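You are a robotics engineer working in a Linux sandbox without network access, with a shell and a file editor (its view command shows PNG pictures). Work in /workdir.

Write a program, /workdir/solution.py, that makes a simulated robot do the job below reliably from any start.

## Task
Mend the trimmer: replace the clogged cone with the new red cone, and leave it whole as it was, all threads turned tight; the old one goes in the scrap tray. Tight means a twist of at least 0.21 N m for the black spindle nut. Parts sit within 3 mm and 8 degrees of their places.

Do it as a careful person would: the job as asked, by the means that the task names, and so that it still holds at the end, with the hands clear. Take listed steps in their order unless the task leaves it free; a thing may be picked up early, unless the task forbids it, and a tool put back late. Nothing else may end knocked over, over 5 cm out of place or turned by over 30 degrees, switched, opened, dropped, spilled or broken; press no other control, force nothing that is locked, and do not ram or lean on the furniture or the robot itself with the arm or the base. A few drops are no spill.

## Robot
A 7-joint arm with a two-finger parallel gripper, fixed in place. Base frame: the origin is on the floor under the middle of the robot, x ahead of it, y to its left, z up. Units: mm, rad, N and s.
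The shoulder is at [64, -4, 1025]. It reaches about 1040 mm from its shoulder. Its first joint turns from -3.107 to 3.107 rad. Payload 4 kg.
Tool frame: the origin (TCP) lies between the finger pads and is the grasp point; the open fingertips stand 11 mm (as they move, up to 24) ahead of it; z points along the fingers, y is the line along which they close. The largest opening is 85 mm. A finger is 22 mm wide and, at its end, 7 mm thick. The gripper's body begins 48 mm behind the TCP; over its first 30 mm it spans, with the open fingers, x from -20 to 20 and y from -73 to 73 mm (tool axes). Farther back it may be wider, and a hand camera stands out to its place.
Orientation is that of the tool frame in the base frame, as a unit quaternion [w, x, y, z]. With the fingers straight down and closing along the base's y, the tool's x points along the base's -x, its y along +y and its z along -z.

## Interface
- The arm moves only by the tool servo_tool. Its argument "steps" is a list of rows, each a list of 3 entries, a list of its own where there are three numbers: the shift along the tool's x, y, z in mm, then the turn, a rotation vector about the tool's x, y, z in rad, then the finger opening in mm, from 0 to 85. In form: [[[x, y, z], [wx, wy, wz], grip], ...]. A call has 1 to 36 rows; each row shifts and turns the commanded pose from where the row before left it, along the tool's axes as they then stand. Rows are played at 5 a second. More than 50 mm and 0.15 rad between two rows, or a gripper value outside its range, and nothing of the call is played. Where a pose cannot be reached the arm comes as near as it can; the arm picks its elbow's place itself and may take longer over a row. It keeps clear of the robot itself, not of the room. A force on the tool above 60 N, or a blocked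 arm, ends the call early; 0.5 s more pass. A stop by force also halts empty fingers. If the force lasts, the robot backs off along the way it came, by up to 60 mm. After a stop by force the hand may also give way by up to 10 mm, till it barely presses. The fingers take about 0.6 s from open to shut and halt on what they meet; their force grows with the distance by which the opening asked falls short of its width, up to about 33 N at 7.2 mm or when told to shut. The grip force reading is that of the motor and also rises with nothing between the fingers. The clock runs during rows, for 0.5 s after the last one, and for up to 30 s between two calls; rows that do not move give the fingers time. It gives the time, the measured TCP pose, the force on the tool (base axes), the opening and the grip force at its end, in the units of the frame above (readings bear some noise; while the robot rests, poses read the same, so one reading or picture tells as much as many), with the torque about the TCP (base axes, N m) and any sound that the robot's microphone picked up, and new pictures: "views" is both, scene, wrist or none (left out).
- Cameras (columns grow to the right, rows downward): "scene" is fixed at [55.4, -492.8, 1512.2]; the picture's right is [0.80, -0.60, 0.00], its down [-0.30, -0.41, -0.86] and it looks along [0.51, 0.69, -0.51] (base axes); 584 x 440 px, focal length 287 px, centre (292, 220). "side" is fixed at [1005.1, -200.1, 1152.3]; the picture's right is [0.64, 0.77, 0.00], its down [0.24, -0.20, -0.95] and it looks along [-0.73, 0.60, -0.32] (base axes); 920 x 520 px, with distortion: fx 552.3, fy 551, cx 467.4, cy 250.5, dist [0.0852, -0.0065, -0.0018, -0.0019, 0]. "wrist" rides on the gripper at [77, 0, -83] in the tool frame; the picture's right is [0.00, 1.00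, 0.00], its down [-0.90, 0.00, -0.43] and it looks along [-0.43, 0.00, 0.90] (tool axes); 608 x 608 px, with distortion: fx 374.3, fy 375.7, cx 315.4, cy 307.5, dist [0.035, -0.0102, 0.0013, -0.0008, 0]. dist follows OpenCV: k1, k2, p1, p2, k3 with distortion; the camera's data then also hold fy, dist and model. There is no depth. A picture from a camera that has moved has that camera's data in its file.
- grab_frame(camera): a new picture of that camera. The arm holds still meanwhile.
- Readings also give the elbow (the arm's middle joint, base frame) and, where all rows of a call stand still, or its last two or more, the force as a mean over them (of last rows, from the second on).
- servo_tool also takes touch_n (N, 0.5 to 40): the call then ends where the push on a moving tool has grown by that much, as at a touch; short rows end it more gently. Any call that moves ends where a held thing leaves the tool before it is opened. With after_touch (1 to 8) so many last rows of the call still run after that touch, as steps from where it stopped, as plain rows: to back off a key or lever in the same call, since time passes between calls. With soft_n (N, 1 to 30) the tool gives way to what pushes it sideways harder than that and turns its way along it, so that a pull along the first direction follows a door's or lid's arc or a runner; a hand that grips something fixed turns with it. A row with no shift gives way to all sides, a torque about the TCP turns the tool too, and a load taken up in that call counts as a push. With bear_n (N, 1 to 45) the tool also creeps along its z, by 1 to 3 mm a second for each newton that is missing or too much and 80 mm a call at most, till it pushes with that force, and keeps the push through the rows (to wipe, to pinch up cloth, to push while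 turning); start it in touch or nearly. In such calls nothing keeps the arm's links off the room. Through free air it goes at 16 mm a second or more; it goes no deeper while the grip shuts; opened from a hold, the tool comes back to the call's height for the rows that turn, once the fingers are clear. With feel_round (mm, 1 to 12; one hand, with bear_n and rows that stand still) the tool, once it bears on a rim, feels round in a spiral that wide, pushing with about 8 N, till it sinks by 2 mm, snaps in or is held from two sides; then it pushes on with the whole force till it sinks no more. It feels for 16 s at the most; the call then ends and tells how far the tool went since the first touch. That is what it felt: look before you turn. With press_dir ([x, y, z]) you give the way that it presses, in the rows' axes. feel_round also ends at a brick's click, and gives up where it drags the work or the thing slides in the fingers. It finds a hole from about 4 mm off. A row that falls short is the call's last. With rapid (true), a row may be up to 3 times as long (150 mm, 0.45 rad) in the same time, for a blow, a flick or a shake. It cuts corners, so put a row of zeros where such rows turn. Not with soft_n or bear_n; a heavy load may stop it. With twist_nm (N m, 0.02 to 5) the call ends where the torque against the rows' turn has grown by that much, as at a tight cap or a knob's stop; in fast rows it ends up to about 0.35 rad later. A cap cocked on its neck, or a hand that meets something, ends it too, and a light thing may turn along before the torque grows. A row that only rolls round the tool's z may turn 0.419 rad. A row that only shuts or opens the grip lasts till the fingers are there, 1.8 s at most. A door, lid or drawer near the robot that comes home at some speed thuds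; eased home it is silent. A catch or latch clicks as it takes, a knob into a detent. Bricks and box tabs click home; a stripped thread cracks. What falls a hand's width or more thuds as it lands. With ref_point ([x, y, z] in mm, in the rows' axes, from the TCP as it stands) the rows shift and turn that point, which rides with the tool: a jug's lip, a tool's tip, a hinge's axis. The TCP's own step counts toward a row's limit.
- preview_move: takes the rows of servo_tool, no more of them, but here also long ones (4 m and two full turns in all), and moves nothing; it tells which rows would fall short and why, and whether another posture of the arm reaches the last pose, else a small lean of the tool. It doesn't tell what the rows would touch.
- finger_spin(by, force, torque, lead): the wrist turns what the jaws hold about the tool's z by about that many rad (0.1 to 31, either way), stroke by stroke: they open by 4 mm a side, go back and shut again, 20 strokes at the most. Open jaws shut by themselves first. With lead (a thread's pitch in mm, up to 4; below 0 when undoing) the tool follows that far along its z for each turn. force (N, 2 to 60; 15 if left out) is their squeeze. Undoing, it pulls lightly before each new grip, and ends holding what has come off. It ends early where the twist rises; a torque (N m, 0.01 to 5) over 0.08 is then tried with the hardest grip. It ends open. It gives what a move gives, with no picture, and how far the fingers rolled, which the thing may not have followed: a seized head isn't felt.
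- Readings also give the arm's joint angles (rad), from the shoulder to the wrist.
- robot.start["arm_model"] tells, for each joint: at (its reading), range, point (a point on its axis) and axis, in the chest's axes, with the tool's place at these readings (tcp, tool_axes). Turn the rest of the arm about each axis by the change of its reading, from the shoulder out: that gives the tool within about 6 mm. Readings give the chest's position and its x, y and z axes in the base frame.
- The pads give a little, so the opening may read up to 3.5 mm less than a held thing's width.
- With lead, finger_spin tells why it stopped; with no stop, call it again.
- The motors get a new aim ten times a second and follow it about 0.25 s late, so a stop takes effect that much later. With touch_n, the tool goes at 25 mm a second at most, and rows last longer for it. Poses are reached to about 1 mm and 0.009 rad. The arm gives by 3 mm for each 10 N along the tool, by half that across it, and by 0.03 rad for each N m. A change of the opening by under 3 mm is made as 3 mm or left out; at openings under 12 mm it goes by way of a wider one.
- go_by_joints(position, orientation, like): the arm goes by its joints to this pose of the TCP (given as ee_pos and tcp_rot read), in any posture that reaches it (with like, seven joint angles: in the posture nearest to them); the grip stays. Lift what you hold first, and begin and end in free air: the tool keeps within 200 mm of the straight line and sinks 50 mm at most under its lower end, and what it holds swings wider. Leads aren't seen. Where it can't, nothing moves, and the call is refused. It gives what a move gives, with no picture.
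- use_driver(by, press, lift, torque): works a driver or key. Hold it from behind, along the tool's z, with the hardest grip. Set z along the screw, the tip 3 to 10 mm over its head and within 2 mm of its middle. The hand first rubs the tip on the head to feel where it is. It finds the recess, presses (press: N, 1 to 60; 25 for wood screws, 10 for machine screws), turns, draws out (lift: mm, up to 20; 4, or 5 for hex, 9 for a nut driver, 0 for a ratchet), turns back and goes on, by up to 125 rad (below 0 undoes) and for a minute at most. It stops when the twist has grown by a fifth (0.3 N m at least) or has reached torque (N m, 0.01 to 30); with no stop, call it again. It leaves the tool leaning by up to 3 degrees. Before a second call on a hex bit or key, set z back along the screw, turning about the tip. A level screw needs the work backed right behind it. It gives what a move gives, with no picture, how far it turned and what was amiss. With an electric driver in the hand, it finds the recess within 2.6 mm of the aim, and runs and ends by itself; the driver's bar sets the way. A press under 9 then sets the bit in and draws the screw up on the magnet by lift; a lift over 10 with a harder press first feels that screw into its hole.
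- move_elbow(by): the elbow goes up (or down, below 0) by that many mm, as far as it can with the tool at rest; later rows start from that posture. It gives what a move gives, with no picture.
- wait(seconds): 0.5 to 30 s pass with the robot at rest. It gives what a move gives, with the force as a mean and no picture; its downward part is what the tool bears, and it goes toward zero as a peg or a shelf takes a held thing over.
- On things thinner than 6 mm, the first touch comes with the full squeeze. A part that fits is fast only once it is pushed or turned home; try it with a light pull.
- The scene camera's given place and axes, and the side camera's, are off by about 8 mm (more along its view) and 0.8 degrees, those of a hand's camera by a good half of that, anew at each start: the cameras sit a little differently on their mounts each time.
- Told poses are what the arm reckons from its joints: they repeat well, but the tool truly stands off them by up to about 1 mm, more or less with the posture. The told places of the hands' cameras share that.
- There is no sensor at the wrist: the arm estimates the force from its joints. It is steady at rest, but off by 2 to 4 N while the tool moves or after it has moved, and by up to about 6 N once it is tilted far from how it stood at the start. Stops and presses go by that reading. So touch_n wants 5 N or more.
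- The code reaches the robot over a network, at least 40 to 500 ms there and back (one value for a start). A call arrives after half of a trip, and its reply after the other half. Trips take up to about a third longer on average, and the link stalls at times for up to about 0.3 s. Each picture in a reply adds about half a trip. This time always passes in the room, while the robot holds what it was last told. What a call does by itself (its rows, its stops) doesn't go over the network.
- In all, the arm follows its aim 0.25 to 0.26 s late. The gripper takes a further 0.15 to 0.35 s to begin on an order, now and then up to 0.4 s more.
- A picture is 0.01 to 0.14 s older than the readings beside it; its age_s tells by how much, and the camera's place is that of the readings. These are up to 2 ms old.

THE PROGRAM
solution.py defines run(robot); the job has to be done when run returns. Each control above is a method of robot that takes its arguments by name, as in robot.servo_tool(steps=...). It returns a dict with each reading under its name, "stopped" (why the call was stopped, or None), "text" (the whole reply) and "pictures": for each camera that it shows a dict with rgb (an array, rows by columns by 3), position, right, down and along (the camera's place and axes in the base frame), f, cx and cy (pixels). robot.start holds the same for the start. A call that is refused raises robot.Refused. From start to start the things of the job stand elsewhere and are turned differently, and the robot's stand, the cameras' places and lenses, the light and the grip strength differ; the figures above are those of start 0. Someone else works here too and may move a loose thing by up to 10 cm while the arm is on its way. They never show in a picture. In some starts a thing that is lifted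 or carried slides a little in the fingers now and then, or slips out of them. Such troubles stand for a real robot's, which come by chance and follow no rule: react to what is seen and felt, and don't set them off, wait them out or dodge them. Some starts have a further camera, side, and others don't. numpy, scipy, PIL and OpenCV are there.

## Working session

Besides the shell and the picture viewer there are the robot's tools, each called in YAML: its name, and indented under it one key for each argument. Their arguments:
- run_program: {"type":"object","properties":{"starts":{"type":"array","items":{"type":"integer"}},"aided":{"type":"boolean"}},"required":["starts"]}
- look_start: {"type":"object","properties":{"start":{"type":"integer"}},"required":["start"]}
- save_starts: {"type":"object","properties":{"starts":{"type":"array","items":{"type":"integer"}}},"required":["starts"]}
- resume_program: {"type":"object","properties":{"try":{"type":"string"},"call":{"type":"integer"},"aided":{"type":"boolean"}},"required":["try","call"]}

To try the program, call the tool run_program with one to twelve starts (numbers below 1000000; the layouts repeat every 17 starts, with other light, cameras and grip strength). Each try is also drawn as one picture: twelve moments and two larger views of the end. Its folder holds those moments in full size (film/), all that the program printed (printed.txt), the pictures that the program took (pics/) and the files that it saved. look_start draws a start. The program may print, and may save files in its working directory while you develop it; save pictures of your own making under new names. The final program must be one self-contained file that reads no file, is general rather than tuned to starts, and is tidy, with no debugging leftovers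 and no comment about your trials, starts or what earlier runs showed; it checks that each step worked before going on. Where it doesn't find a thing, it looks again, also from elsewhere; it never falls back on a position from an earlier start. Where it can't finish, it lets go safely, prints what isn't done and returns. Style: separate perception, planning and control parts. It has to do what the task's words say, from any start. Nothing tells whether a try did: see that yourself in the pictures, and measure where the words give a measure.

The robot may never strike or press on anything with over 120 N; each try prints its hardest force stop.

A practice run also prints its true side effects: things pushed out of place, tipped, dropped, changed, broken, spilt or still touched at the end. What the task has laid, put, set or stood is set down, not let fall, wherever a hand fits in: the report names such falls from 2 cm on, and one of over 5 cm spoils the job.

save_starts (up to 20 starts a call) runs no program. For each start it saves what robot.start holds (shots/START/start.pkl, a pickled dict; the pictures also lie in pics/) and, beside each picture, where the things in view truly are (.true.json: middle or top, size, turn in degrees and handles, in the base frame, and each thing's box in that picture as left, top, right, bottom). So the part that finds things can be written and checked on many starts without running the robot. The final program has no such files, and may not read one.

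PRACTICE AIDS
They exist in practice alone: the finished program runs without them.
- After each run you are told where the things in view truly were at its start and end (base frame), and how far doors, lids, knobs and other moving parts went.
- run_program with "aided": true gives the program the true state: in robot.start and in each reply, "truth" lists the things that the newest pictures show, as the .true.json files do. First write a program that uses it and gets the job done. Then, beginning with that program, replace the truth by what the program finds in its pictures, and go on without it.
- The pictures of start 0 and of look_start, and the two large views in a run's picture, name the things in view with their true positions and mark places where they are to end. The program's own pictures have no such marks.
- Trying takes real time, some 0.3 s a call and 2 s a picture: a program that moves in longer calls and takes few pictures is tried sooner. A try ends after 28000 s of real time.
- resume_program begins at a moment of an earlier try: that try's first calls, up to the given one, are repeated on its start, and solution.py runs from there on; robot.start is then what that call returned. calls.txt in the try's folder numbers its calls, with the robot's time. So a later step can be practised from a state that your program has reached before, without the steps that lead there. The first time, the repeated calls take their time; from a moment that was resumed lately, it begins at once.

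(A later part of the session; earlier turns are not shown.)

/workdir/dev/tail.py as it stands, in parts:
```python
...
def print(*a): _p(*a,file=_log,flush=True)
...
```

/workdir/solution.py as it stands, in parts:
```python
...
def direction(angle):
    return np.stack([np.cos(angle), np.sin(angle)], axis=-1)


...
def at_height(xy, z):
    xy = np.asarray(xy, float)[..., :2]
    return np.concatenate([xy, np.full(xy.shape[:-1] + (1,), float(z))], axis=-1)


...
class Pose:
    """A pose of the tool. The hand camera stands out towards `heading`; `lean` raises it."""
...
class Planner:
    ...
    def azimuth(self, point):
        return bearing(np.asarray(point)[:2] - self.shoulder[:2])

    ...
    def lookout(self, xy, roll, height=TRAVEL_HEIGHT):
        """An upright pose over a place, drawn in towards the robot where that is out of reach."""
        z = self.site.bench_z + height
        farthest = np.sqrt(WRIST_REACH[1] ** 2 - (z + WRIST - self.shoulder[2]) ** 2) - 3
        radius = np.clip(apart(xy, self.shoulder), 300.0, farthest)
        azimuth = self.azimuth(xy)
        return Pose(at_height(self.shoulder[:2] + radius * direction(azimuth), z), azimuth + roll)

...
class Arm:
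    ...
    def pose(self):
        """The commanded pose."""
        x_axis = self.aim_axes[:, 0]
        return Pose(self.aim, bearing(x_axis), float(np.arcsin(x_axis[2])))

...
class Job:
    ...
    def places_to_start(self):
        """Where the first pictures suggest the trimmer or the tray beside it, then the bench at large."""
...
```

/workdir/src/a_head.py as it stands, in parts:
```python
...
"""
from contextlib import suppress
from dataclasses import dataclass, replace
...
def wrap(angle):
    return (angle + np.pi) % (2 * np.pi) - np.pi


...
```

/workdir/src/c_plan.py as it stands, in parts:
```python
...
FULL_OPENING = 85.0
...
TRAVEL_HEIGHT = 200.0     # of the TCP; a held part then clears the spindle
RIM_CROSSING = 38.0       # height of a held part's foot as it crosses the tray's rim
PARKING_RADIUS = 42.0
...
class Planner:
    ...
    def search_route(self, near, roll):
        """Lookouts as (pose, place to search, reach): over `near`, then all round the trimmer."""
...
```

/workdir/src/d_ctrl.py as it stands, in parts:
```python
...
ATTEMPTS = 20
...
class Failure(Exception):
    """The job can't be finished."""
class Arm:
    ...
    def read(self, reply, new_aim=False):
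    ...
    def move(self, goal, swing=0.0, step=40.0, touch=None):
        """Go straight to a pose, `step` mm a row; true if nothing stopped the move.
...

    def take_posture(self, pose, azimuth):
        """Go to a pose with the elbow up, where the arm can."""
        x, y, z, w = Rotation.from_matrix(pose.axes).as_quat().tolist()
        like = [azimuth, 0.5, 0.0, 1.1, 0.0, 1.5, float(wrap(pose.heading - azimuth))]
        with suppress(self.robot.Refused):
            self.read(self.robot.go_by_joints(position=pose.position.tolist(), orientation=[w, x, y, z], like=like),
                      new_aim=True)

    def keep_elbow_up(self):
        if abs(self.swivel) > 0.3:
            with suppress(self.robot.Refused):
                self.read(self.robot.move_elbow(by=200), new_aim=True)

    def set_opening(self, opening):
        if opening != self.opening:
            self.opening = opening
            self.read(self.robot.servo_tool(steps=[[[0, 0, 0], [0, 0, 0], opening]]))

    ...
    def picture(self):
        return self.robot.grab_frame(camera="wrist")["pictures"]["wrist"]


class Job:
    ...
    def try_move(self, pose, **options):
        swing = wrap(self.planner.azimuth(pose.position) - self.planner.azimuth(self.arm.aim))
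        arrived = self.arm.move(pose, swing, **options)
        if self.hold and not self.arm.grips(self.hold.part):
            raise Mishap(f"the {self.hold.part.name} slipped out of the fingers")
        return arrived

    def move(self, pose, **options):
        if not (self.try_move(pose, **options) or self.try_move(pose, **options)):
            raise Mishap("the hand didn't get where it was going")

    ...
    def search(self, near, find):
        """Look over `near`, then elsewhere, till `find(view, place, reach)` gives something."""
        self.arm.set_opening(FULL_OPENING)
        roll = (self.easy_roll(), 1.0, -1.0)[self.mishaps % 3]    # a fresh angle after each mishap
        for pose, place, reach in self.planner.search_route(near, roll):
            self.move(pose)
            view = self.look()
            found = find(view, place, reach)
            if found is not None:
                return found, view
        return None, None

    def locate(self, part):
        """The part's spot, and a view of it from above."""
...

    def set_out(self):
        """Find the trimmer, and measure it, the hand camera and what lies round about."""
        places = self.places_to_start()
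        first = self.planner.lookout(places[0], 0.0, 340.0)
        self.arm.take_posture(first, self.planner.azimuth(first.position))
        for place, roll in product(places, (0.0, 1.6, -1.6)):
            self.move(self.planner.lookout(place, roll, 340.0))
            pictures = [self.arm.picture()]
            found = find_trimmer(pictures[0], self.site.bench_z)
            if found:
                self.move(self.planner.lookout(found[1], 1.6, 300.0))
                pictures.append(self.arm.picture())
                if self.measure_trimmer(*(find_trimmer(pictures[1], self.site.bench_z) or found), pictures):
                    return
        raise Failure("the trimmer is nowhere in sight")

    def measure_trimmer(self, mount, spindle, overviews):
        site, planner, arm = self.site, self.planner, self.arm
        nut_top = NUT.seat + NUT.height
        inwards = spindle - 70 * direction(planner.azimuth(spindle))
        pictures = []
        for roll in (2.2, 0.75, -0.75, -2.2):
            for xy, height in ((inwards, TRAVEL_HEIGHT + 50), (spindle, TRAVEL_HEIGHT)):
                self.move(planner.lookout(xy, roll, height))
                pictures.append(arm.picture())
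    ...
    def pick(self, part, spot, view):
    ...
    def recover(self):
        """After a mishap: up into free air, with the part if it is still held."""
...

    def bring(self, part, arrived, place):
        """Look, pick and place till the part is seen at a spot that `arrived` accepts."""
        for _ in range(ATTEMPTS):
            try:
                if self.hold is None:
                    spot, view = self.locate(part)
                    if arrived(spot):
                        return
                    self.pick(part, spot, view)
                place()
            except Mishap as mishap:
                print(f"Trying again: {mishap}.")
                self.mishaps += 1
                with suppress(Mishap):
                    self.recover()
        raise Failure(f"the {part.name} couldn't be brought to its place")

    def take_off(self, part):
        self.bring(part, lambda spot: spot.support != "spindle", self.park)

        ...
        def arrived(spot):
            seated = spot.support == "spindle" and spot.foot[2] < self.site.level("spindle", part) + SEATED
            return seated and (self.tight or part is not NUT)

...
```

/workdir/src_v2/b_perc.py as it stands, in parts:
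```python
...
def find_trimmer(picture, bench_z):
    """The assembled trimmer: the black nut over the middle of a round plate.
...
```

```bash
cd /workdir && cat > dev/t26.py <<'EOF'
import pickle, sys, numpy as np
sys.path.insert(0,'/workdir')
import solution as S
np.set_printoptions(precision=2, suppress=True)
class R: 
    class Refused(Exception): pass
for n in [115,110,114]+list(range(17)):
    r=R(); r.start=pickle.load(open(f'shots/{n}/start.pkl','rb'))
    j=S.Job(r)
    pl=j.places_to_start()
    p=j.planner.lookout(pl[0],0.0,340.0)
    w=p.position+S.WRIST*S.UP-j.planner.shoulder
    m=r.start['arm_model']
    pts=np.array(m['point'])
    print(n,'shoulder',j.planner.shoulder,'chest',np.array(r.start['chest position']),'place',pl[0],'pose',p.position,'span %.1f'%np.linalg.norm(w), 'ee',np.array(r.start['ee_pos']))
    if n in (115,110,114,0):
        print(pts); print(np.array(r.start['joint angles']), r.start['chest axes'], m['range'])
EOF
python3 dev/t26.py
```

```text
115 shoulder [  59.9    0.  1025. ] chest [  -0.1   -0.  1025. ] place [648.58 252.1 ] pose [ 636.44  246.9  1080.  ] span 725.4 ee [ 374.5  -41.2 1137.5]
[[  60.     0.  -128.4]
 [  65.2    1.5    0. ]
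 [ 105.  -115.5  170.4]
 [ 134.9 -230.5  344.1]
 [ 292.5 -104.7  397.2]
 [ 374.5  -42.5  422.4]
 [ 374.4  -41.9  254.9]]
[ 1.85 -0.63  1.13  1.58  0.58  1.81  2.49] [[1.0, 0.0004, 0.0], [-0.0004, 1.0, 0.0], [0.0, 0.0, 1.0]] [[-3.05433, 3.05433], [-2.19911, 2.19911], [-3.05433, 3.05433], [0.03491, 2.53073], [-3.05433, 3.05433], [-2.04204, 2.04204], [-3.05433, 3.05433]]
110 shoulder [  60.1   -0.2 1024.7] chest [   0.1   -0.2 1024.7] place [663.24 249.81] pose [ 639.31  239.9  1080.  ] span 725.4 ee [ 172.   334.9 1118.8]
[[  60.     0.  -128.4]
 [  65.    -1.9    0. ]
 [  78.    14.3  209.5]
 [  78.9   34.8  418.9]
 [ 138.8  234.3  408.7]
 [ 172.2  334.7  403.5]
 [ 172.1  334.6  236. ]]
[ 1.21  0.09 -0.04  1.52  0.    1.52  1.89] [[1.0, 0.0004, 0.0], [-0.0004, 1.0, 0.0], [0.0, 0.0, 1.0]] [[-3.05433, 3.05433], [-2.19911, 2.19911], [-3.05433, 3.05433], [0.03491, 2.53073], [-3.05433, 3.05433], [-2.04204, 2.04204], [-3.05433, 3.05433]]
114 shoulder [  59.9    0.1 1024.8] chest [  -0.1    0.1 1024.8] place [654.97 243.12] pose [ 640.42  237.18 1080.  ] span 725.4 ee [ 476.2    9.  1084.4]
[[  60.     0.  -128.4]
 [  56.2   -3.8    0. ]
 [ 141.1  -96.9  168.7]
 [ 227.1 -181.4  341.1]
 [ 391.3  -54.4  361. ]
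 [ 476.2    8.4  369.1]
 [ 476.2    8.6  201.7]]
[-0.78  0.64 -1.49  1.42  0.64  1.65  2.51] [[1.0, 0.0004, 0.0], [-0.0004, 1.0, 0.0], [0.0, 0.0, 1.0]] [[-3.05433, 3.05433], [-2.19911, 2.19911], [-3.05433, 3.05433], [0.03491, 2.53073], [-3.05433, 3.05433], [-2.04204, 2.04204], [-3.05433, 3.05433]]
0 shoulder [  59.9   -0.2 1024.8] chest [  -0.1   -0.2 1024.8] place [631.26 216.37] pose [ 631.26  216.37 1080.  ] span 711.6 ee [ 280.6  250.5 1154.3]
[[  60.     0.  -128.4]
 [  64.    -3.6    0. ]
 [  75.5   -0.5  210.1]
 [  77.4   11.2  420.3]
 [ 210.8  171.   432.8]
 [ 280.9  250.2  439.2]
 [ 280.8  250.3  271.7]]
[ 0.83  0.05 -0.01  1.46  0.    1.63  2.3 ] [[1.0, 0.0004, 0.0], [-0.0004, 1.0, 0.0], [0.0, 0.0, 1.0]] [[-3.05433, 3.05433], [-2.19911, 2.19911], [-3.05433, 3.05433], [0.03491, 2.53073], [-3.05433, 3.05433], [-2.04204, 2.04204], [-3.05433, 3.05433]]
1 shoulder [  59.9    0.1 1024.7] chest [  -0.1    0.1 1024.7] place [707.18 253.51] pose [ 643.75  228.68 1080.  ] span 725.4 ee [ 302.4  337.5 1066.6]
2 shoulder [  60.1    0.  1024.7] chest [   0.1    0.  1024.7] place [621.88 219.04] pose [ 621.88  219.04 1080.  ] span 704.7 ee [ 361.1  106.7 1151.1]
3 shoulder [  60.1    0.2 1024.9] chest [   0.1    0.2 1024.9] place [681.76 132.3 ] pose [ 673.52  130.55 1080.  ] span 725.4 ee [ 427.7  169.1 1091.2]
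4 shoulder [  60.     0.1 1024.7] chest [   0.     0.1 1024.7] place [653.92 326.96] pose [ 609.31  302.41 1080.  ] span 725.4 ee [ 264.5  376.  1073.1]
5 shoulder [  59.9    0.1 1024.9] chest [  -0.1    0.1 1024.9] place [628.21 147.46] pose [ 628.21  147.46 1080.  ] span 691.1 ee [ 429.5   81.1 1109.4]
6 shoulder [  60.1   -0.1 1024.7] chest [   0.1   -0.1 1024.7] place [ 551.08 -192.1 ] pose [ 551.08 -192.1  1080.  ] span 641.1 ee [ 349.5 -298.9 1156. ]
7 shoulder [  60.     0.  1024.8] chest [   0.    -0.  1024.8] place [515.41 248.72] pose [ 515.41  248.72 1080.  ] span 634.2 ee [ 459.8  -25.  1079.7]
8 shoulder [  60.1   -0.1 1024.8] chest [   0.1   -0.1 1024.8] place [668.64 266.29] pose [ 634.53  251.36 1080.  ] span 725.4 ee [ 334.9  171.7 1124.9]
9 shoulder [  60.     0.1 1025. ] chest [  -0.     0.1 1025. ] place [ 644.25 -188.17] pose [ 644.25 -188.17 1080.  ] span 713.9 ee [ 517.3  167.  1094.3]
10 shoulder [  60.     0.  1024.7] chest [   0.     0.  1024.7] place [691.6  216.69] pose [ 653.07  203.47 1080.  ] span 725.4 ee [ 447.9  -24.6 1066.4]
11 shoulder [  60.1    0.1 1025. ] chest [   0.1    0.1 1025. ] place [730.47 187.61] pose [ 664.1   169.04 1080.  ] span 725.4 ee [ 273.7  369.8 1074.4]
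12 shoulder [  59.9   -0.2 1024.8] chest [  -0.1   -0.2 1024.8] place [643.36 242.08] pose [ 639.02  240.28 1080.  ] span 725.4 ee [ 202.9  316.2 1115.7]
13 shoulder [  60.     0.3 1024.7] chest [  -0.     0.3 1024.7] place [662.16 254.96] pose [ 637.48  244.53 1080.  ] span 725.4 ee [ 364.5  280.4 1106.2]
14 shoulder [  60.2    0.1 1024.9] chest [   0.2    0.1 1024.9] place [657.8  338.89] pose [ 605.75  309.38 1080.  ] span 725.4 ee [ 334.4  290.1 1124.9]
15 shoulder [  60.    -0.1 1024.8] chest [   0.    -0.1 1024.8] place [603.12 257.11] pose [ 603.12  257.11 1080.  ] span 702.9 ee [ 182.4  328.5 1096.8]
16 shoulder [  59.9    0.  1024.8] chest [  -0.1    0.  1024.8] place [666.93 335.99] pose [ 608.53  303.66 1080.  ] span 725.4 ee [ 151.5  344.5 1154.1]
```

```bash
cd /workdir && cat build.sh && cat dev/stop.py | head -40; python3 - <<'EOF'
import pickle, numpy as np, glob
np.set_printoptions(precision=2, suppress=True)
for f in sorted(glob.glob('shots/*/start.pkl'), key=lambda s:int(s.split('/')[1])):
    s=pickle.load(open(f,'rb'))
    print(f.split('/')[1], np.array(s['joint angles']), np.array(s['ee_pos']), np.array(s['elbow']), np.array(s['tcp_rot']))
EOF
cp solution.py /tmp/final_v1.py
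cat /tmp/final_v1.py > solution.py
cat >> solution.py <<'EOF'


def run(robot):
    np.set_printoptions(precision=2, suppress=True)
    job = Job(robot)
    places = job.places_to_start()
    first = job.planner.lookout(places[0], 0.0, 340.0)
    az = job.planner.azimuth(first.position)
    print('q0', np.array(robot.start['joint angles']), job.arm.position)
    def go(pose, like, tag):
        x, y, z, w = Rotation.from_matrix(pose.axes).as_quat().tolist()
        try:
            kw = {'like': like} if like else {}
            r = robot.go_by_joints(position=pose.position.tolist(), orientation=[w, x, y, z], **kw)
            print(tag, 'ok', np.array(r['joint angles']), np.array(r['ee_pos']), r['time'])
            return True
        except robot.Refused as e:
            print(tag, 'REFUSED', e)
    like = [az, 0.5, 0.0, 1.1, 0.0, 1.5, 0.0]
    go(first, like, 'first')
    near = Pose(at_height(job.planner.shoulder[:2] + 450 * direction(az), 1080), az)
    if not go(near, like, 'near'):
        r = robot.move_elbow(by=200)
        print('elbow', np.array(r['joint angles']), r['elbow'], r['text'][:300])
        go(near, like, 'near2')
    go(first, like, 'first2')
EOF
```

```text
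#!/bin/sh
cd /workdir; cat src/a_head.py src/b_perc.py src/c_plan.py src/d_ctrl.py > solution.py
[ "$1" = dev ] && cat dev/tail.py >> solution.py
[ -n "$2" ] && cat dev/$2 >> solution.py
python -c "import ast;ast.parse(open('solution.py').read())" && wc -l solution.py

def _stop(s,p): raise Failure('harness end')
Job.put_on=_stop
_wrap('find_tray',lambda a,r:r and (r.centre.round(1),round(r.heading,2)))
0 [ 0.83  0.05 -0.01  1.46  0.    1.63  2.3 ] [ 280.6  250.5 1154.3] [  77.    11.1 1445.1] [0. 0. 1. 0.]
1 [ 0.93  0.26 -0.01  1.49  0.    1.39  2.19] [ 302.4  337.5 1066.6] [ 127.    82.1 1432. ] [0. 0. 1. 0.]
2 [ 2.2  -0.45  1.25  1.54  0.44  1.74  2.24] [ 361.1  106.7 1151.1] [ 173.  -138.8 1405.1] [0. 0. 1. 0.]
3 [-0.12  0.3  -0.76  1.44  0.21  1.48  2.51] [ 427.7  169.1 1091.2] [ 178.8  -21.9 1427.9] [0. 0. 1. 0.]
4 [ 1.04  0.28 -0.04  1.44  0.01  1.42  2.06] [ 264.5  376.  1073.1] [ 123.9   98.  1428.9] [0. 0. 1. 0.]
5 [-0.46  0.25 -0.87  1.46  0.19  1.52  2.73] [ 429.5   81.1 1109.4] [ 143.9  -50.1 1434.2] [-0.  0.  1.  0.]
6 [-0.64  0.25  0.23  1.23 -0.06  1.68 -2.28] [ 349.5 -298.9 1156. ] [ 140.   -67.  1433.1] [0. 0. 1. 0.]
7 [ 0.89  0.6   1.66  1.54 -0.6   1.65 -2.41] [ 459.8  -25.  1079.7] [ 222.   181.1 1369.1] [ 0. -0.  1. -0.]
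8 [ 0.35  0.03 -0.21  1.58  0.01  1.54  2.58] [ 334.9  171.7 1124.9] [  72.1   -1.  1444.9] [ 0. -0.  1.  0.]
9 [-0.04  0.51 -0.71  1.15  0.33  1.59  2.54] [ 517.3  167.  1094.3] [ 260.8  -14.9 1393.8] [ 0.  0.  1. -0.]
10 [-2.31 -0.62 -1.51  1.55 -0.62  1.62 -2.36] [ 447.9  -24.6 1066.4] [ 219.8  192.  1363. ] [ 0. -0.  1.  0.]
11 [ 1.02  0.28 -0.03  1.44  0.01  1.42  2.09] [ 273.7  369.8 1074.4] [ 124.9   96.  1429. ] [0. 0. 1. 0.]
12 [ 1.14  0.08 -0.01  1.55  0.    1.51  2.  ] [ 202.9  316.2 1115.7] [  79.    28.1 1444. ] [-0. -0.  1.  0.]
13 [ 0.73  0.24 -0.02  1.39  0.    1.51  2.4 ] [ 364.5  280.4 1106.2] [ 138.   63. 1433.] [ 0. -0.  1.  0.]
14 [ 0.81  0.2   0.01  1.38 -0.    1.56  2.33] [ 334.4  290.1 1124.9] [ 122.1   58.  1437. ] [ 0. -0.  1.  0.]
15 [ 1.18  0.09 -0.03  1.6   0.    1.45  1.93] [ 182.4  328.5 1096.8] [  79.9   34.  1444.1] [0. 0. 1. 0.]
16 [ 1.3   0.1  -0.01  1.41  0.    1.63  1.83] [ 151.5  344.5 1154.1] [  77.3   38.9 1443.2] [0. 0. 1. 0.]
110 [ 1.21  0.09 -0.04  1.52  0.    1.52  1.89] [ 172.   334.9 1118.8] [  79.   35. 1444.] [0. 0. 1. 0.]
114 [-0.78  0.64 -1.49  1.42  0.64  1.65  2.51] [ 476.2    9.  1084.4] [ 227.1 -180.8 1366. ] [0. 0. 1. 0.]
115 [ 1.85 -0.63  1.13  1.58  0.58  1.81  2.49] [ 374.5  -41.2 1137.5] [ 135.  -230.1 1368.9] [0. 0. 1. 0.]
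```

run_program:
  starts: [115]
  aided: true

```text
start 115: the program ran to its end; ended at 12 s after 3 calls; force stops 0; side effects: none; picture: runs/025_start115/film.png
truly, at the start (base frame, mm): red cone middle [416.0, 487.0, 758.0], turned 163.0 degrees; steel flange middle [541.0, 400.0, 864.0], turned -45.0 degrees; black spindle nut middle [541.0, 400.0, 877.0], turned -45.0 degrees; clogged cone middle [541.0, 400.0, 842.0], turned -45.0 degrees; scrap tray top [665.0, 255.0, 744.0], turned -45.0 degrees
truly, at the end (base frame, mm): red cone middle [416.0, 487.0, 758.0], turned 163.0 degrees; steel flange middle [541.0, 400.0, 864.0], turned -45.0 degrees; black spindle nut middle [541.0, 400.0, 877.0], turned -45.0 degrees; clogged cone middle [541.0, 400.0, 842.0], turned -45.0 degrees; scrap tray top [665.0, 255.0, 744.0], turned -45.0 degrees; scrap tray middle [665.0, 255.0, 752.0], turned -45.0 degrees; arch trimmer middle [541.0, 400.0, 811.0], turned -45.0 degrees; kitchen scale tare button middle [869.0, 268.0, 759.0], slid to -0.0 (shut 0.0, open 2.0); cast brush middle [664.0, 481.0, 748.0], turned -37.0 degrees; kitchen scale middle [891.0, 368.0, 749.0], turned -45.0 degrees
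truly, parts that move: kitchen scale tare button slides from 0 (shut) to 2 (open) mm: -0 at the start, -0 to -0 on the way, -0 at the end
q0 [ 1.85 -0.63  1.13  1.58  0.58  1.81  2.49] [ 374.5  -41.2 1137.5]
first REFUSED it found no way there; nothing moved
near ok [ 0.29  0.34 -0.16  1.34  0.05  1.47 -0.04] [ 473.8  177.1 1079.7] 8.4
first2 ok [ 0.4   0.9  -0.01  0.33  0.01  1.91 -0.  ] [ 636.3  246.8 1080.6] 11.8
```

```bash
cd /workdir && cp -r src src_v3 && python3 - <<'EOF'
p='src/d_ctrl.py'
s=open(p).read()

old=s[s.index('    def take_posture('):s.index('    def keep_elbow_up(')]
new='''    def take_posture(self, pose, azimuth):
        """Go to a pose with the elbow up; true if the arm then stands so."""
        x, y, z, w = Rotation.from_matrix(pose.axes).as_quat().tolist()
        like = [azimuth, 0.5, 0.0, 1.1, 0.0, 1.5, float(wrap(pose.heading - azimuth))]
        try:
            reply = self.robot.go_by_joints(position=pose.position.tolist(), orientation=[w, x, y, z], like=like)
        except self.robot.Refused:
            return False
        self.read(reply, new_aim=True)
        return np.abs(np.subtract(reply["joint angles"], like)).max() < 1.0

'''
s=s.replace(old,new)

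old=s[s.index('    def set_out(self):'):s.index('    def measure_trimmer(')]
new='''    def unfold(self, azimuth):
        """Go from whatever posture the arm starts in to the one that the plans assume."""
        for radius, roll in product((480.0, 400.0, 560.0), (0.0, 1.6, -1.6)):
            xy = self.planner.shoulder[:2] + radius * direction(azimuth)
            if self.arm.take_posture(self.planner.lookout(xy, roll, SURVEY_HEIGHT), azimuth):
                return
            self.arm.keep_elbow_up()

    def set_out(self):
        """Find the trimmer, and measure it, the hand camera and what lies round about."""
        places = self.places_to_start()
        self.unfold(self.planner.azimuth(places[0]))
        for place, roll in product(places, (0.0, 1.6, -1.6)):
            with self.attempt():
                if self.survey(place, roll):
                    return
        raise Failure("the trimmer is nowhere in sight")

    def survey(self, place, roll):
        """Look for the trimmer from high over a place; true once it is measured."""
        self.arm.set_opening(FULL_OPENING)
        self.try_move(self.planner.lookout(place, roll, SURVEY_HEIGHT))
        pictures = [self.arm.picture()]
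        found = find_trimmer(pictures[0], self.site.bench_z)
        if found is None:
            return False
        self.try_move(self.planner.lookout(found[1], 1.6, SURVEY_HEIGHT - 40))
        pictures.append(self.arm.picture())
        return self.measure_trimmer(*(find_trimmer(pictures[1], self.site.bench_z) or found), pictures)

'''
s=s.replace(old,new)

old=s[s.index('    def bring(self'):s.index('    def take_off(')]
new='''    @contextmanager
    def attempt(self):
        """A mishap ends the block within, and leaves the hand ready for another go."""
        try:
            yield
        except Mishap as mishap:
            print(f"Trying again: {mishap}.")
            self.mishaps += 1
            with suppress(Mishap):
                self.recover()

    def bring(self, part, arrived, place):
        """Look, pick and place till the part is seen at a spot that `arrived` accepts."""
        for _ in range(ATTEMPTS):
            with self.attempt():
                if self.hold is None:
                    spot, view = self.locate(part)
                    if arrived(spot):
                        return
                    self.pick(part, spot, view)
                place()
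        raise Failure(f"the {part.name} couldn't be brought to its place")

'''
s=s.replace(old,new)
s=s.replace('''        for pose, place, reach in self.planner.search_route(near, roll):
            self.move(pose)
''','''        for pose, place, reach in self.planner.search_route(near, roll):
            self.try_move(pose)
''')
open(p,'w').write(s)

p='src/a_head.py'
s=open(p).read()
s=s.replace('from contextlib import suppress','from contextlib import contextmanager, suppress')
open(p,'w').write(s)
p='src/c_plan.py'
s=open(p).read()
s=s.replace('RIM_CROSSING = 38.0 ','SURVEY_HEIGHT = 340.0\nRIM_CROSSING = 38.0 ')
open(p,'w').write(s)
EOF
./build.sh; grep -n "def find_trimmer" -A42 src/b_perc.py
```

```text
1356 solution.py
171:def find_trimmer(picture, bench_z):
172-    """The assembled trimmer: the black nut over the middle of a round plate.
173-
174-    The plate's apparent size tells roughly how far the camera sits off along its view.
175-    Gives (mount, spindle), or None.
176-    """
177-    nut_z, plate_z = bench_z + NUT.seat + NUT.height, bench_z + PLATE_HEIGHT
178-    told = View(picture)
179-    found = []
180-    for _, xy in find_top_face(told, NUT, told.on_plane(told.centre, nut_z)[0], nut_z, 330, 0.35):
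181-        for depth in np.arange(-28.0, 29.0, 4.0):
182-            mount = np.r_[AS_TOLD[:5], depth]
183-            view = View(picture, mount)
184-            spindle = view.on_plane(told.project(at_height(xy, nut_z)), nut_z)[0]
185-            found += [(score, mount, spindle) for score, _ in match_rings(view, spindle, plate_z, (PLATE_RADIUS,), 8)]
186-    score, mount, spindle = max(found, key=lambda item: item[0], default=(0.0, None, None))
187-    return (mount, spindle) if score > 0.45 else None
188-
189-
190-def calibrate(pictures, mount, spindle, z):
191-    """The hand camera's mount and the spindle's place, from pictures of the nut's top at height z.
192-
193-    Starts from rough values. Gives (mount, spindle), or None where the pictures don't agree on them.
194-    """
195-    spread = np.array([0.01, 0.01, 0.01, 8.0, 8.0, 8.0])
196-    guess = np.r_[mount, spindle]
197-    for reach in (30, 6, 3):
198-        sightings = []
199-        for picture in pictures:
200-            view = View(picture, guess[:6])
201-            for _, xy in find_top_face(view, NUT, guess[6:], z, reach)[:1]:
202-                sightings.append((picture, view.project(at_height(xy, z))))
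203-        if len(sightings) < 4:
204-            return None
205-
206-        def errors(values):
207-            misses = [Camera(picture, values[:6]).project(at_height(values[6:], z)) - pixel
208-                      for picture, pixel in sightings]
209-            return np.r_[np.concatenate(misses), 0.5 * values[:6] / spread]
210-
211-        fit = least_squares(errors, guess, loss="soft_l1", f_scale=0.5, x_scale=np.r_[spread, 1, 1])
212-        guess = fit.x
213-    agreed = len(sightings) >= len(pictures) - 2 and np.median(np.abs(fit.fun[:-6])) < 1.0
```

save_starts:
  starts: [200,201,202,203,204,205,206,207,208,209,210,211,212,213,214,215,216,217,218,219]

```text
shots/200: start.pkl, pics/000_scene.true.json, pics/000_wrist.true.json, pics/000_side.true.json
shots/201: start.pkl, pics/000_scene.true.json, pics/000_wrist.true.json, pics/000_side.true.json
shots/202: start.pkl, pics/000_scene.true.json, pics/000_wrist.true.json, pics/000_side.true.json
shots/203: start.pkl, pics/000_scene.true.json, pics/000_wrist.true.json, pics/000_side.true.json
shots/204: start.pkl, pics/000_scene.true.json, pics/000_wrist.true.json, pics/000_side.true.json
shots/205: start.pkl, pics/000_scene.true.json, pics/000_wrist.true.json, pics/000_side.true.json
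shots/206: start.pkl, pics/000_scene.true.json, pics/000_wrist.true.json, pics/000_side.true.json
shots/207: start.pkl, pics/000_scene.true.json, pics/000_wrist.true.json, pics/000_side.true.json
shots/208: start.pkl, pics/000_scene.true.json, pics/000_wrist.true.json, pics/000_side.true.json
shots/209: start.pkl, pics/000_scene.true.json, pics/000_wrist.true.json, pics/000_side.true.json
shots/210: start.pkl, pics/000_scene.true.json, pics/000_wrist.true.json, pics/000_side.true.json
shots/211: start.pkl, pics/000_scene.true.json, pics/000_wrist.true.json, pics/000_side.true.json
shots/212: start.pkl, pics/000_scene.true.json, pics/000_wrist.true.json, pics/000_side.true.json
shots/213: start.pkl, pics/000_scene.true.json, pics/000_wrist.true.json, pics/000_side.true.json
shots/214: start.pkl, pics/000_scene.true.json, pics/000_wrist.true.json, pics/000_side.true.json
shots/215: start.pkl, pics/000_scene.true.json, pics/000_wrist.true.json, pics/000_side.true.json
shots/216: start.pkl, pics/000_scene.true.json, pics/000_wrist.true.json, pics/000_side.true.json
shots/217: start.pkl, pics/000_scene.true.json, pics/000_wrist.true.json, pics/000_side.true.json
shots/218: start.pkl, pics/000_scene.true.json, pics/000_wrist.true.json, pics/000_side.true.json
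shots/219: start.pkl, pics/000_scene.true.json, pics/000_wrist.true.json, pics/000_side.true.json
```

save_starts:
  starts: [220,221,222,223,224,225,226,227,228,229,230,231,232,233,234,235,236,237,238,239]

```text
shots/220: start.pkl, pics/000_scene.true.json, pics/000_wrist.true.json, pics/000_side.true.json
shots/221: start.pkl, pics/000_scene.true.json, pics/000_wrist.true.json, pics/000_side.true.json
shots/222: start.pkl, pics/000_scene.true.json, pics/000_wrist.true.json, pics/000_side.true.json
shots/223: start.pkl, pics/000_scene.true.json, pics/000_wrist.true.json, pics/000_side.true.json
shots/224: start.pkl, pics/000_scene.true.json, pics/000_wrist.true.json, pics/000_side.true.json
shots/225: start.pkl, pics/000_scene.true.json, pics/000_wrist.true.json, pics/000_side.true.json
shots/226: start.pkl, pics/000_scene.true.json, pics/000_wrist.true.json, pics/000_side.true.json
shots/227: start.pkl, pics/000_scene.true.json, pics/000_wrist.true.json, pics/000_side.true.json
shots/228: start.pkl, pics/000_scene.true.json, pics/000_wrist.true.json, pics/000_side.true.json
shots/229: start.pkl, pics/000_scene.true.json, pics/000_wrist.true.json, pics/000_side.true.json
shots/230: start.pkl, pics/000_scene.true.json, pics/000_wrist.true.json, pics/000_side.true.json
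shots/231: start.pkl, pics/000_scene.true.json, pics/000_wrist.true.json, pics/000_side.true.json
shots/232: start.pkl, pics/000_scene.true.json, pics/000_wrist.true.json, pics/000_side.true.json
shots/233: start.pkl, pics/000_scene.true.json, pics/000_wrist.true.json, pics/000_side.true.json
shots/234: start.pkl, pics/000_scene.true.json, pics/000_wrist.true.json, pics/000_side.true.json
shots/235: start.pkl, pics/000_scene.true.json, pics/000_wrist.true.json, pics/000_side.true.json
shots/236: start.pkl, pics/000_scene.true.json, pics/000_wrist.true.json, pics/000_side.true.json
shots/237: start.pkl, pics/000_scene.true.json, pics/000_wrist.true.json, pics/000_side.true.json
shots/238: start.pkl, pics/000_scene.true.json, pics/000_wrist.true.json, pics/000_side.true.json
shots/239: start.pkl, pics/000_scene.true.json, pics/000_wrist.true.json, pics/000_side.true.json
```

save_starts:
  starts: [240,241,242,243,244,245,246,247,248,249,250,251,252,253,254,255,256,257,258,259]

```text
shots/240: start.pkl, pics/000_scene.true.json, pics/000_wrist.true.json, pics/000_side.true.json
shots/241: start.pkl, pics/000_scene.true.json, pics/000_wrist.true.json, pics/000_side.true.json
shots/242: start.pkl, pics/000_scene.true.json, pics/000_wrist.true.json, pics/000_side.true.json
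shots/243: start.pkl, pics/000_scene.true.json, pics/000_wrist.true.json, pics/000_side.true.json
shots/244: start.pkl, pics/000_scene.true.json, pics/000_wrist.true.json, pics/000_side.true.json
shots/245: start.pkl, pics/000_scene.true.json, pics/000_wrist.true.json, pics/000_side.true.json
shots/246: start.pkl, pics/000_scene.true.json, pics/000_wrist.true.json, pics/000_side.true.json
shots/247: start.pkl, pics/000_scene.true.json, pics/000_wrist.true.json, pics/000_side.true.json
shots/248: start.pkl, pics/000_scene.true.json, pics/000_wrist.true.json, pics/000_side.true.json
shots/249: start.pkl, pics/000_scene.true.json, pics/000_wrist.true.json, pics/000_side.true.json
shots/250: start.pkl, pics/000_scene.true.json, pics/000_wrist.true.json, pics/000_side.true.json
shots/251: start.pkl, pics/000_scene.true.json, pics/000_wrist.true.json, pics/000_side.true.json
shots/252: start.pkl, pics/000_scene.true.json, pics/000_wrist.true.json, pics/000_side.true.json
shots/253: start.pkl, pics/000_scene.true.json, pics/000_wrist.true.json, pics/000_side.true.json
shots/254: start.pkl, pics/000_scene.true.json, pics/000_wrist.true.json, pics/000_side.true.json
shots/255: start.pkl, pics/000_scene.true.json, pics/000_wrist.true.json, pics/000_side.true.json
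shots/256: start.pkl, pics/000_scene.true.json, pics/000_wrist.true.json, pics/000_side.true.json
shots/257: start.pkl, pics/000_scene.true.json, pics/000_wrist.true.json, pics/000_side.true.json
shots/258: start.pkl, pics/000_scene.true.json, pics/000_wrist.true.json, pics/000_side.true.json
shots/259: start.pkl, pics/000_scene.true.json, pics/000_wrist.true.json, pics/000_side.true.json
```

```bash
cd /workdir && cat > dev/t27.py <<'EOF'
import pickle, sys, json, numpy as np
sys.path.insert(0,'/workdir')
import solution as S
np.set_printoptions(precision=2, suppress=True, linewidth=200)
class R: 
    class Refused(Exception): pass
for n in range(200,260):
    r=R(); r.start=pickle.load(open(f'shots/{n}/start.pkl','rb'))
    j=S.Job(r)
    pl=j.places_to_start()
    t=json.load(open(f'shots/{n}/pics/000_scene.true.json'))
    things=t if isinstance(t,list) else t.get('things',t)
    tr=[x for x in things if 'scrap tray' in str(x.get('name',''))]
    c=None
    if tr:
        c=np.array(tr[0].get('top') or tr[0].get('middle'))[:2]
    q=np.array(r.start['joint angles'])
    odd='ODD' if q[1]<0 or abs(q[2])>1 else ''
    print(n,n%17,q,'err %.0f'%(np.linalg.norm(pl[0]-c) if c is not None else -1),len(pl),odd)
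EOF
python3 dev/t27.py
```

```text
200 13 [-0.28  0.36 -0.96  1.48  0.29  1.46  2.46] err 16 6 
201 14 [1.27 0.1  0.   1.54 0.   1.51 1.88] err 10 6 
202 15 [ 0.31  0.02 -0.11  1.52  0.    1.6   2.72] err 8 6 
203 16 [ 1.49  0.13  0.04  1.32 -0.01  1.69  1.69] err 12 6 
204 0 [-0.62  0.36 -1.26  1.54  0.34  1.49  2.49] err 4 6 ODD
205 1 [ 0.76  0.58  1.6   1.57 -0.58  1.59 -2.3 ] err 12 6 ODD
206 2 [-0.43  0.54 -1.1   1.36  0.48  1.52  2.5 ] err 25 6 ODD
207 3 [ 1.09  0.08  0.    1.58 -0.    1.48  2.05] err 12 6 
208 4 [ 1.33  0.1   0.03  1.37 -0.    1.67  1.84] err 16 6 
209 5 [ 1.33  0.1  -0.01  1.37  0.    1.66  1.81] err 10 6 
210 6 [-0.34  0.46  0.48  1.24 -0.21  1.49 -2.34] err 2 6 
211 7 [ 0.57  0.31 -0.12  1.33  0.04  1.5   2.46] err 2 6 
212 8 [ 1.01  0.25  0.17  1.4  -0.04  1.5   2.29] err 15 6 
213 9 [-0.26  0.01  0.08  1.54  0.    1.59 -2.81] err 6 6 
214 10 [ 1.1   0.08 -0.01  1.55  0.    1.51  2.03] err 10 6 
215 11 [ 0.92  0.06 -0.01  1.5   0.    1.59  2.22] err 12 6 
216 12 [ 1.55  0.13  0.04  1.36 -0.01  1.65  1.64] err 28 6 
217 13 [ 1.27  0.31 -0.    1.43  0.    1.4   1.87] err 5 6 
218 14 [ 1.33  0.11 -0.02  1.44  0.    1.6   1.8 ] err 6 6 
219 15 [ 1.28  0.1  -0.    1.53  0.    1.51  1.85] err 10 6 
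220 16 [ 0.78  0.46 -0.02  1.14  0.01  1.54  2.35] err 20 6 
221 0 [ 2.04 -0.42  1.27  1.58  0.41  1.69  2.39] err 6 6 ODD
222 1 [-0.78  0.52 -1.39  1.41  0.5   1.62  2.58] err 14 6 ODD
223 2 [ 0.83  0.05 -0.02  1.44  0.    1.65  2.29] err 7 6 
224 3 [-0.76  0.51 -1.48  1.47  0.51  1.62  2.46] err 7 6 ODD
225 4 [ 0.92  0.26  0.02  1.4  -0.01  1.48  2.25] err 6 6 
226 5 [-0.1   0.3  -0.76  1.45  0.21  1.47  2.49] err 21 6 
227 6 [ 1.92 -0.44  1.27  1.62  0.42  1.65  2.49] err 5 6 ODD
228 7 [-0.87  0.63 -1.53  1.54  0.63  1.57  2.49] err 27 6 ODD
229 8 [ 0.89  0.59  1.68  1.47 -0.59  1.72 -2.43] err 13 6 ODD
230 9 [ 0.77  0.58  1.6   1.57 -0.58  1.59 -2.31] err 6 6 ODD
231 10 [ 0.86  0.05 -0.03  1.42  0.    1.67  2.25] err 12 6 
232 11 [-0.66  0.4  -1.39  1.4   0.4   1.66  2.47] err 9 6 ODD
233 12 [ 0.86  0.05 -0.01  1.41  0.    1.67  2.27] err 18 6 
234 13 [ 1.11  0.08 -0.02  1.55  0.    1.51  2.01] err 39 6 
235 14 [ 0.58  0.38 -0.14  1.23  0.05  1.54  2.43] err 4 6 
236 15 [ 0.65  0.25 -0.07  1.18  0.02  1.71  2.42] err 4 6 
237 16 [ 0.84  0.27  0.01  1.36 -0.    1.51  2.32] err 2 6 
238 0 [ 1.49  0.13 -0.    1.51  0.    1.51  1.66] err 2 6 
239 1 [ 0.93  0.23 -0.02  1.52  0.01  1.39  2.18] err 29 6 
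240 2 [ 0.62  0.29 -0.07  1.33  0.02  1.52  2.45] err 4 6 
241 3 [ 0.03  0.22  0.53  1.36 -0.11  1.59 -2.65] err 10 6 
242 4 [0.99 0.06 0.   1.56 0.   1.52 2.15] err 30 6 
243 5 [ 1.3   0.1  -0.01  1.56  0.    1.48  1.83] err 9 6 
244 6 [-0.15  0.29 -0.76  1.33  0.2   1.59  2.55] err 9 6 
245 7 [ 0.93  0.18 -0.02  1.51  0.    1.45  2.2 ] err 5 6 
246 8 [ 1.09  0.07 -0.01  1.5   0.    1.57  2.04] err 6 6 
247 9 [ 0.06  0.41 -0.63  1.36  0.24  1.45  2.46] err 3 6 
248 10 [ 1.09  0.07 -0.01  1.52  0.    1.54  2.04] err 14 6 
249 11 [-0.52  0.37 -1.06  1.45  0.32  1.51  2.62] err 7 6 ODD
250 12 [ 0.38  0.03 -0.2   1.46  0.01  1.65  2.56] err 3 6 
251 13 [-0.47  0.36 -1.01  1.47  0.31  1.48  2.6 ] err 2 6 ODD
252 14 [ 1.11  0.08 -0.01  1.53  0.    1.54  2.02] err 5 6 
253 15 [ 1.5   0.14 -0.03  1.59  0.    1.41  1.62] err 2 6 
254 16 [ 1.37  0.3   0.11  1.38 -0.04  1.46  1.88] err 22 6 
255 0 [ 1.15  0.09 -0.    1.6   0.    1.45  1.99] err 7 6 
256 1 [ 0.07  0.37 -0.57  1.17  0.2   1.66  2.55] err 29 6 
257 2 [ 0.93  0.06 -0.04  1.56  0.    1.52  2.17] err 8 6 
258 3 [ 0.84  0.05 -0.02  1.46  0.    1.63  2.29] err 4 6 
259 4 [ 0.32  0.43 -0.35  1.13  0.14  1.61  2.5 ] err 24 6 
```

```bash
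cd /workdir && cat > dev/posture.py <<'EOF'


def run(robot):
    np.set_printoptions(precision=2, suppress=True)
    job = Job(robot)
    inner = job.arm.take_posture
    def logged(pose, azimuth):
        ok = inner(pose, azimuth)
        print('posture', ok, pose.position, 'swivel %.2f roll %.2f' % (job.arm.swivel, job.arm.roll))
        return ok
    job.arm.take_posture = logged
    job.set_out()
    print('spindle', job.site.spindle, round(job.site.bench_z, 1), 'swivel %.2f' % job.arm.swivel)
EOF
./build.sh x posture.py
```

```text
1369 solution.py
```

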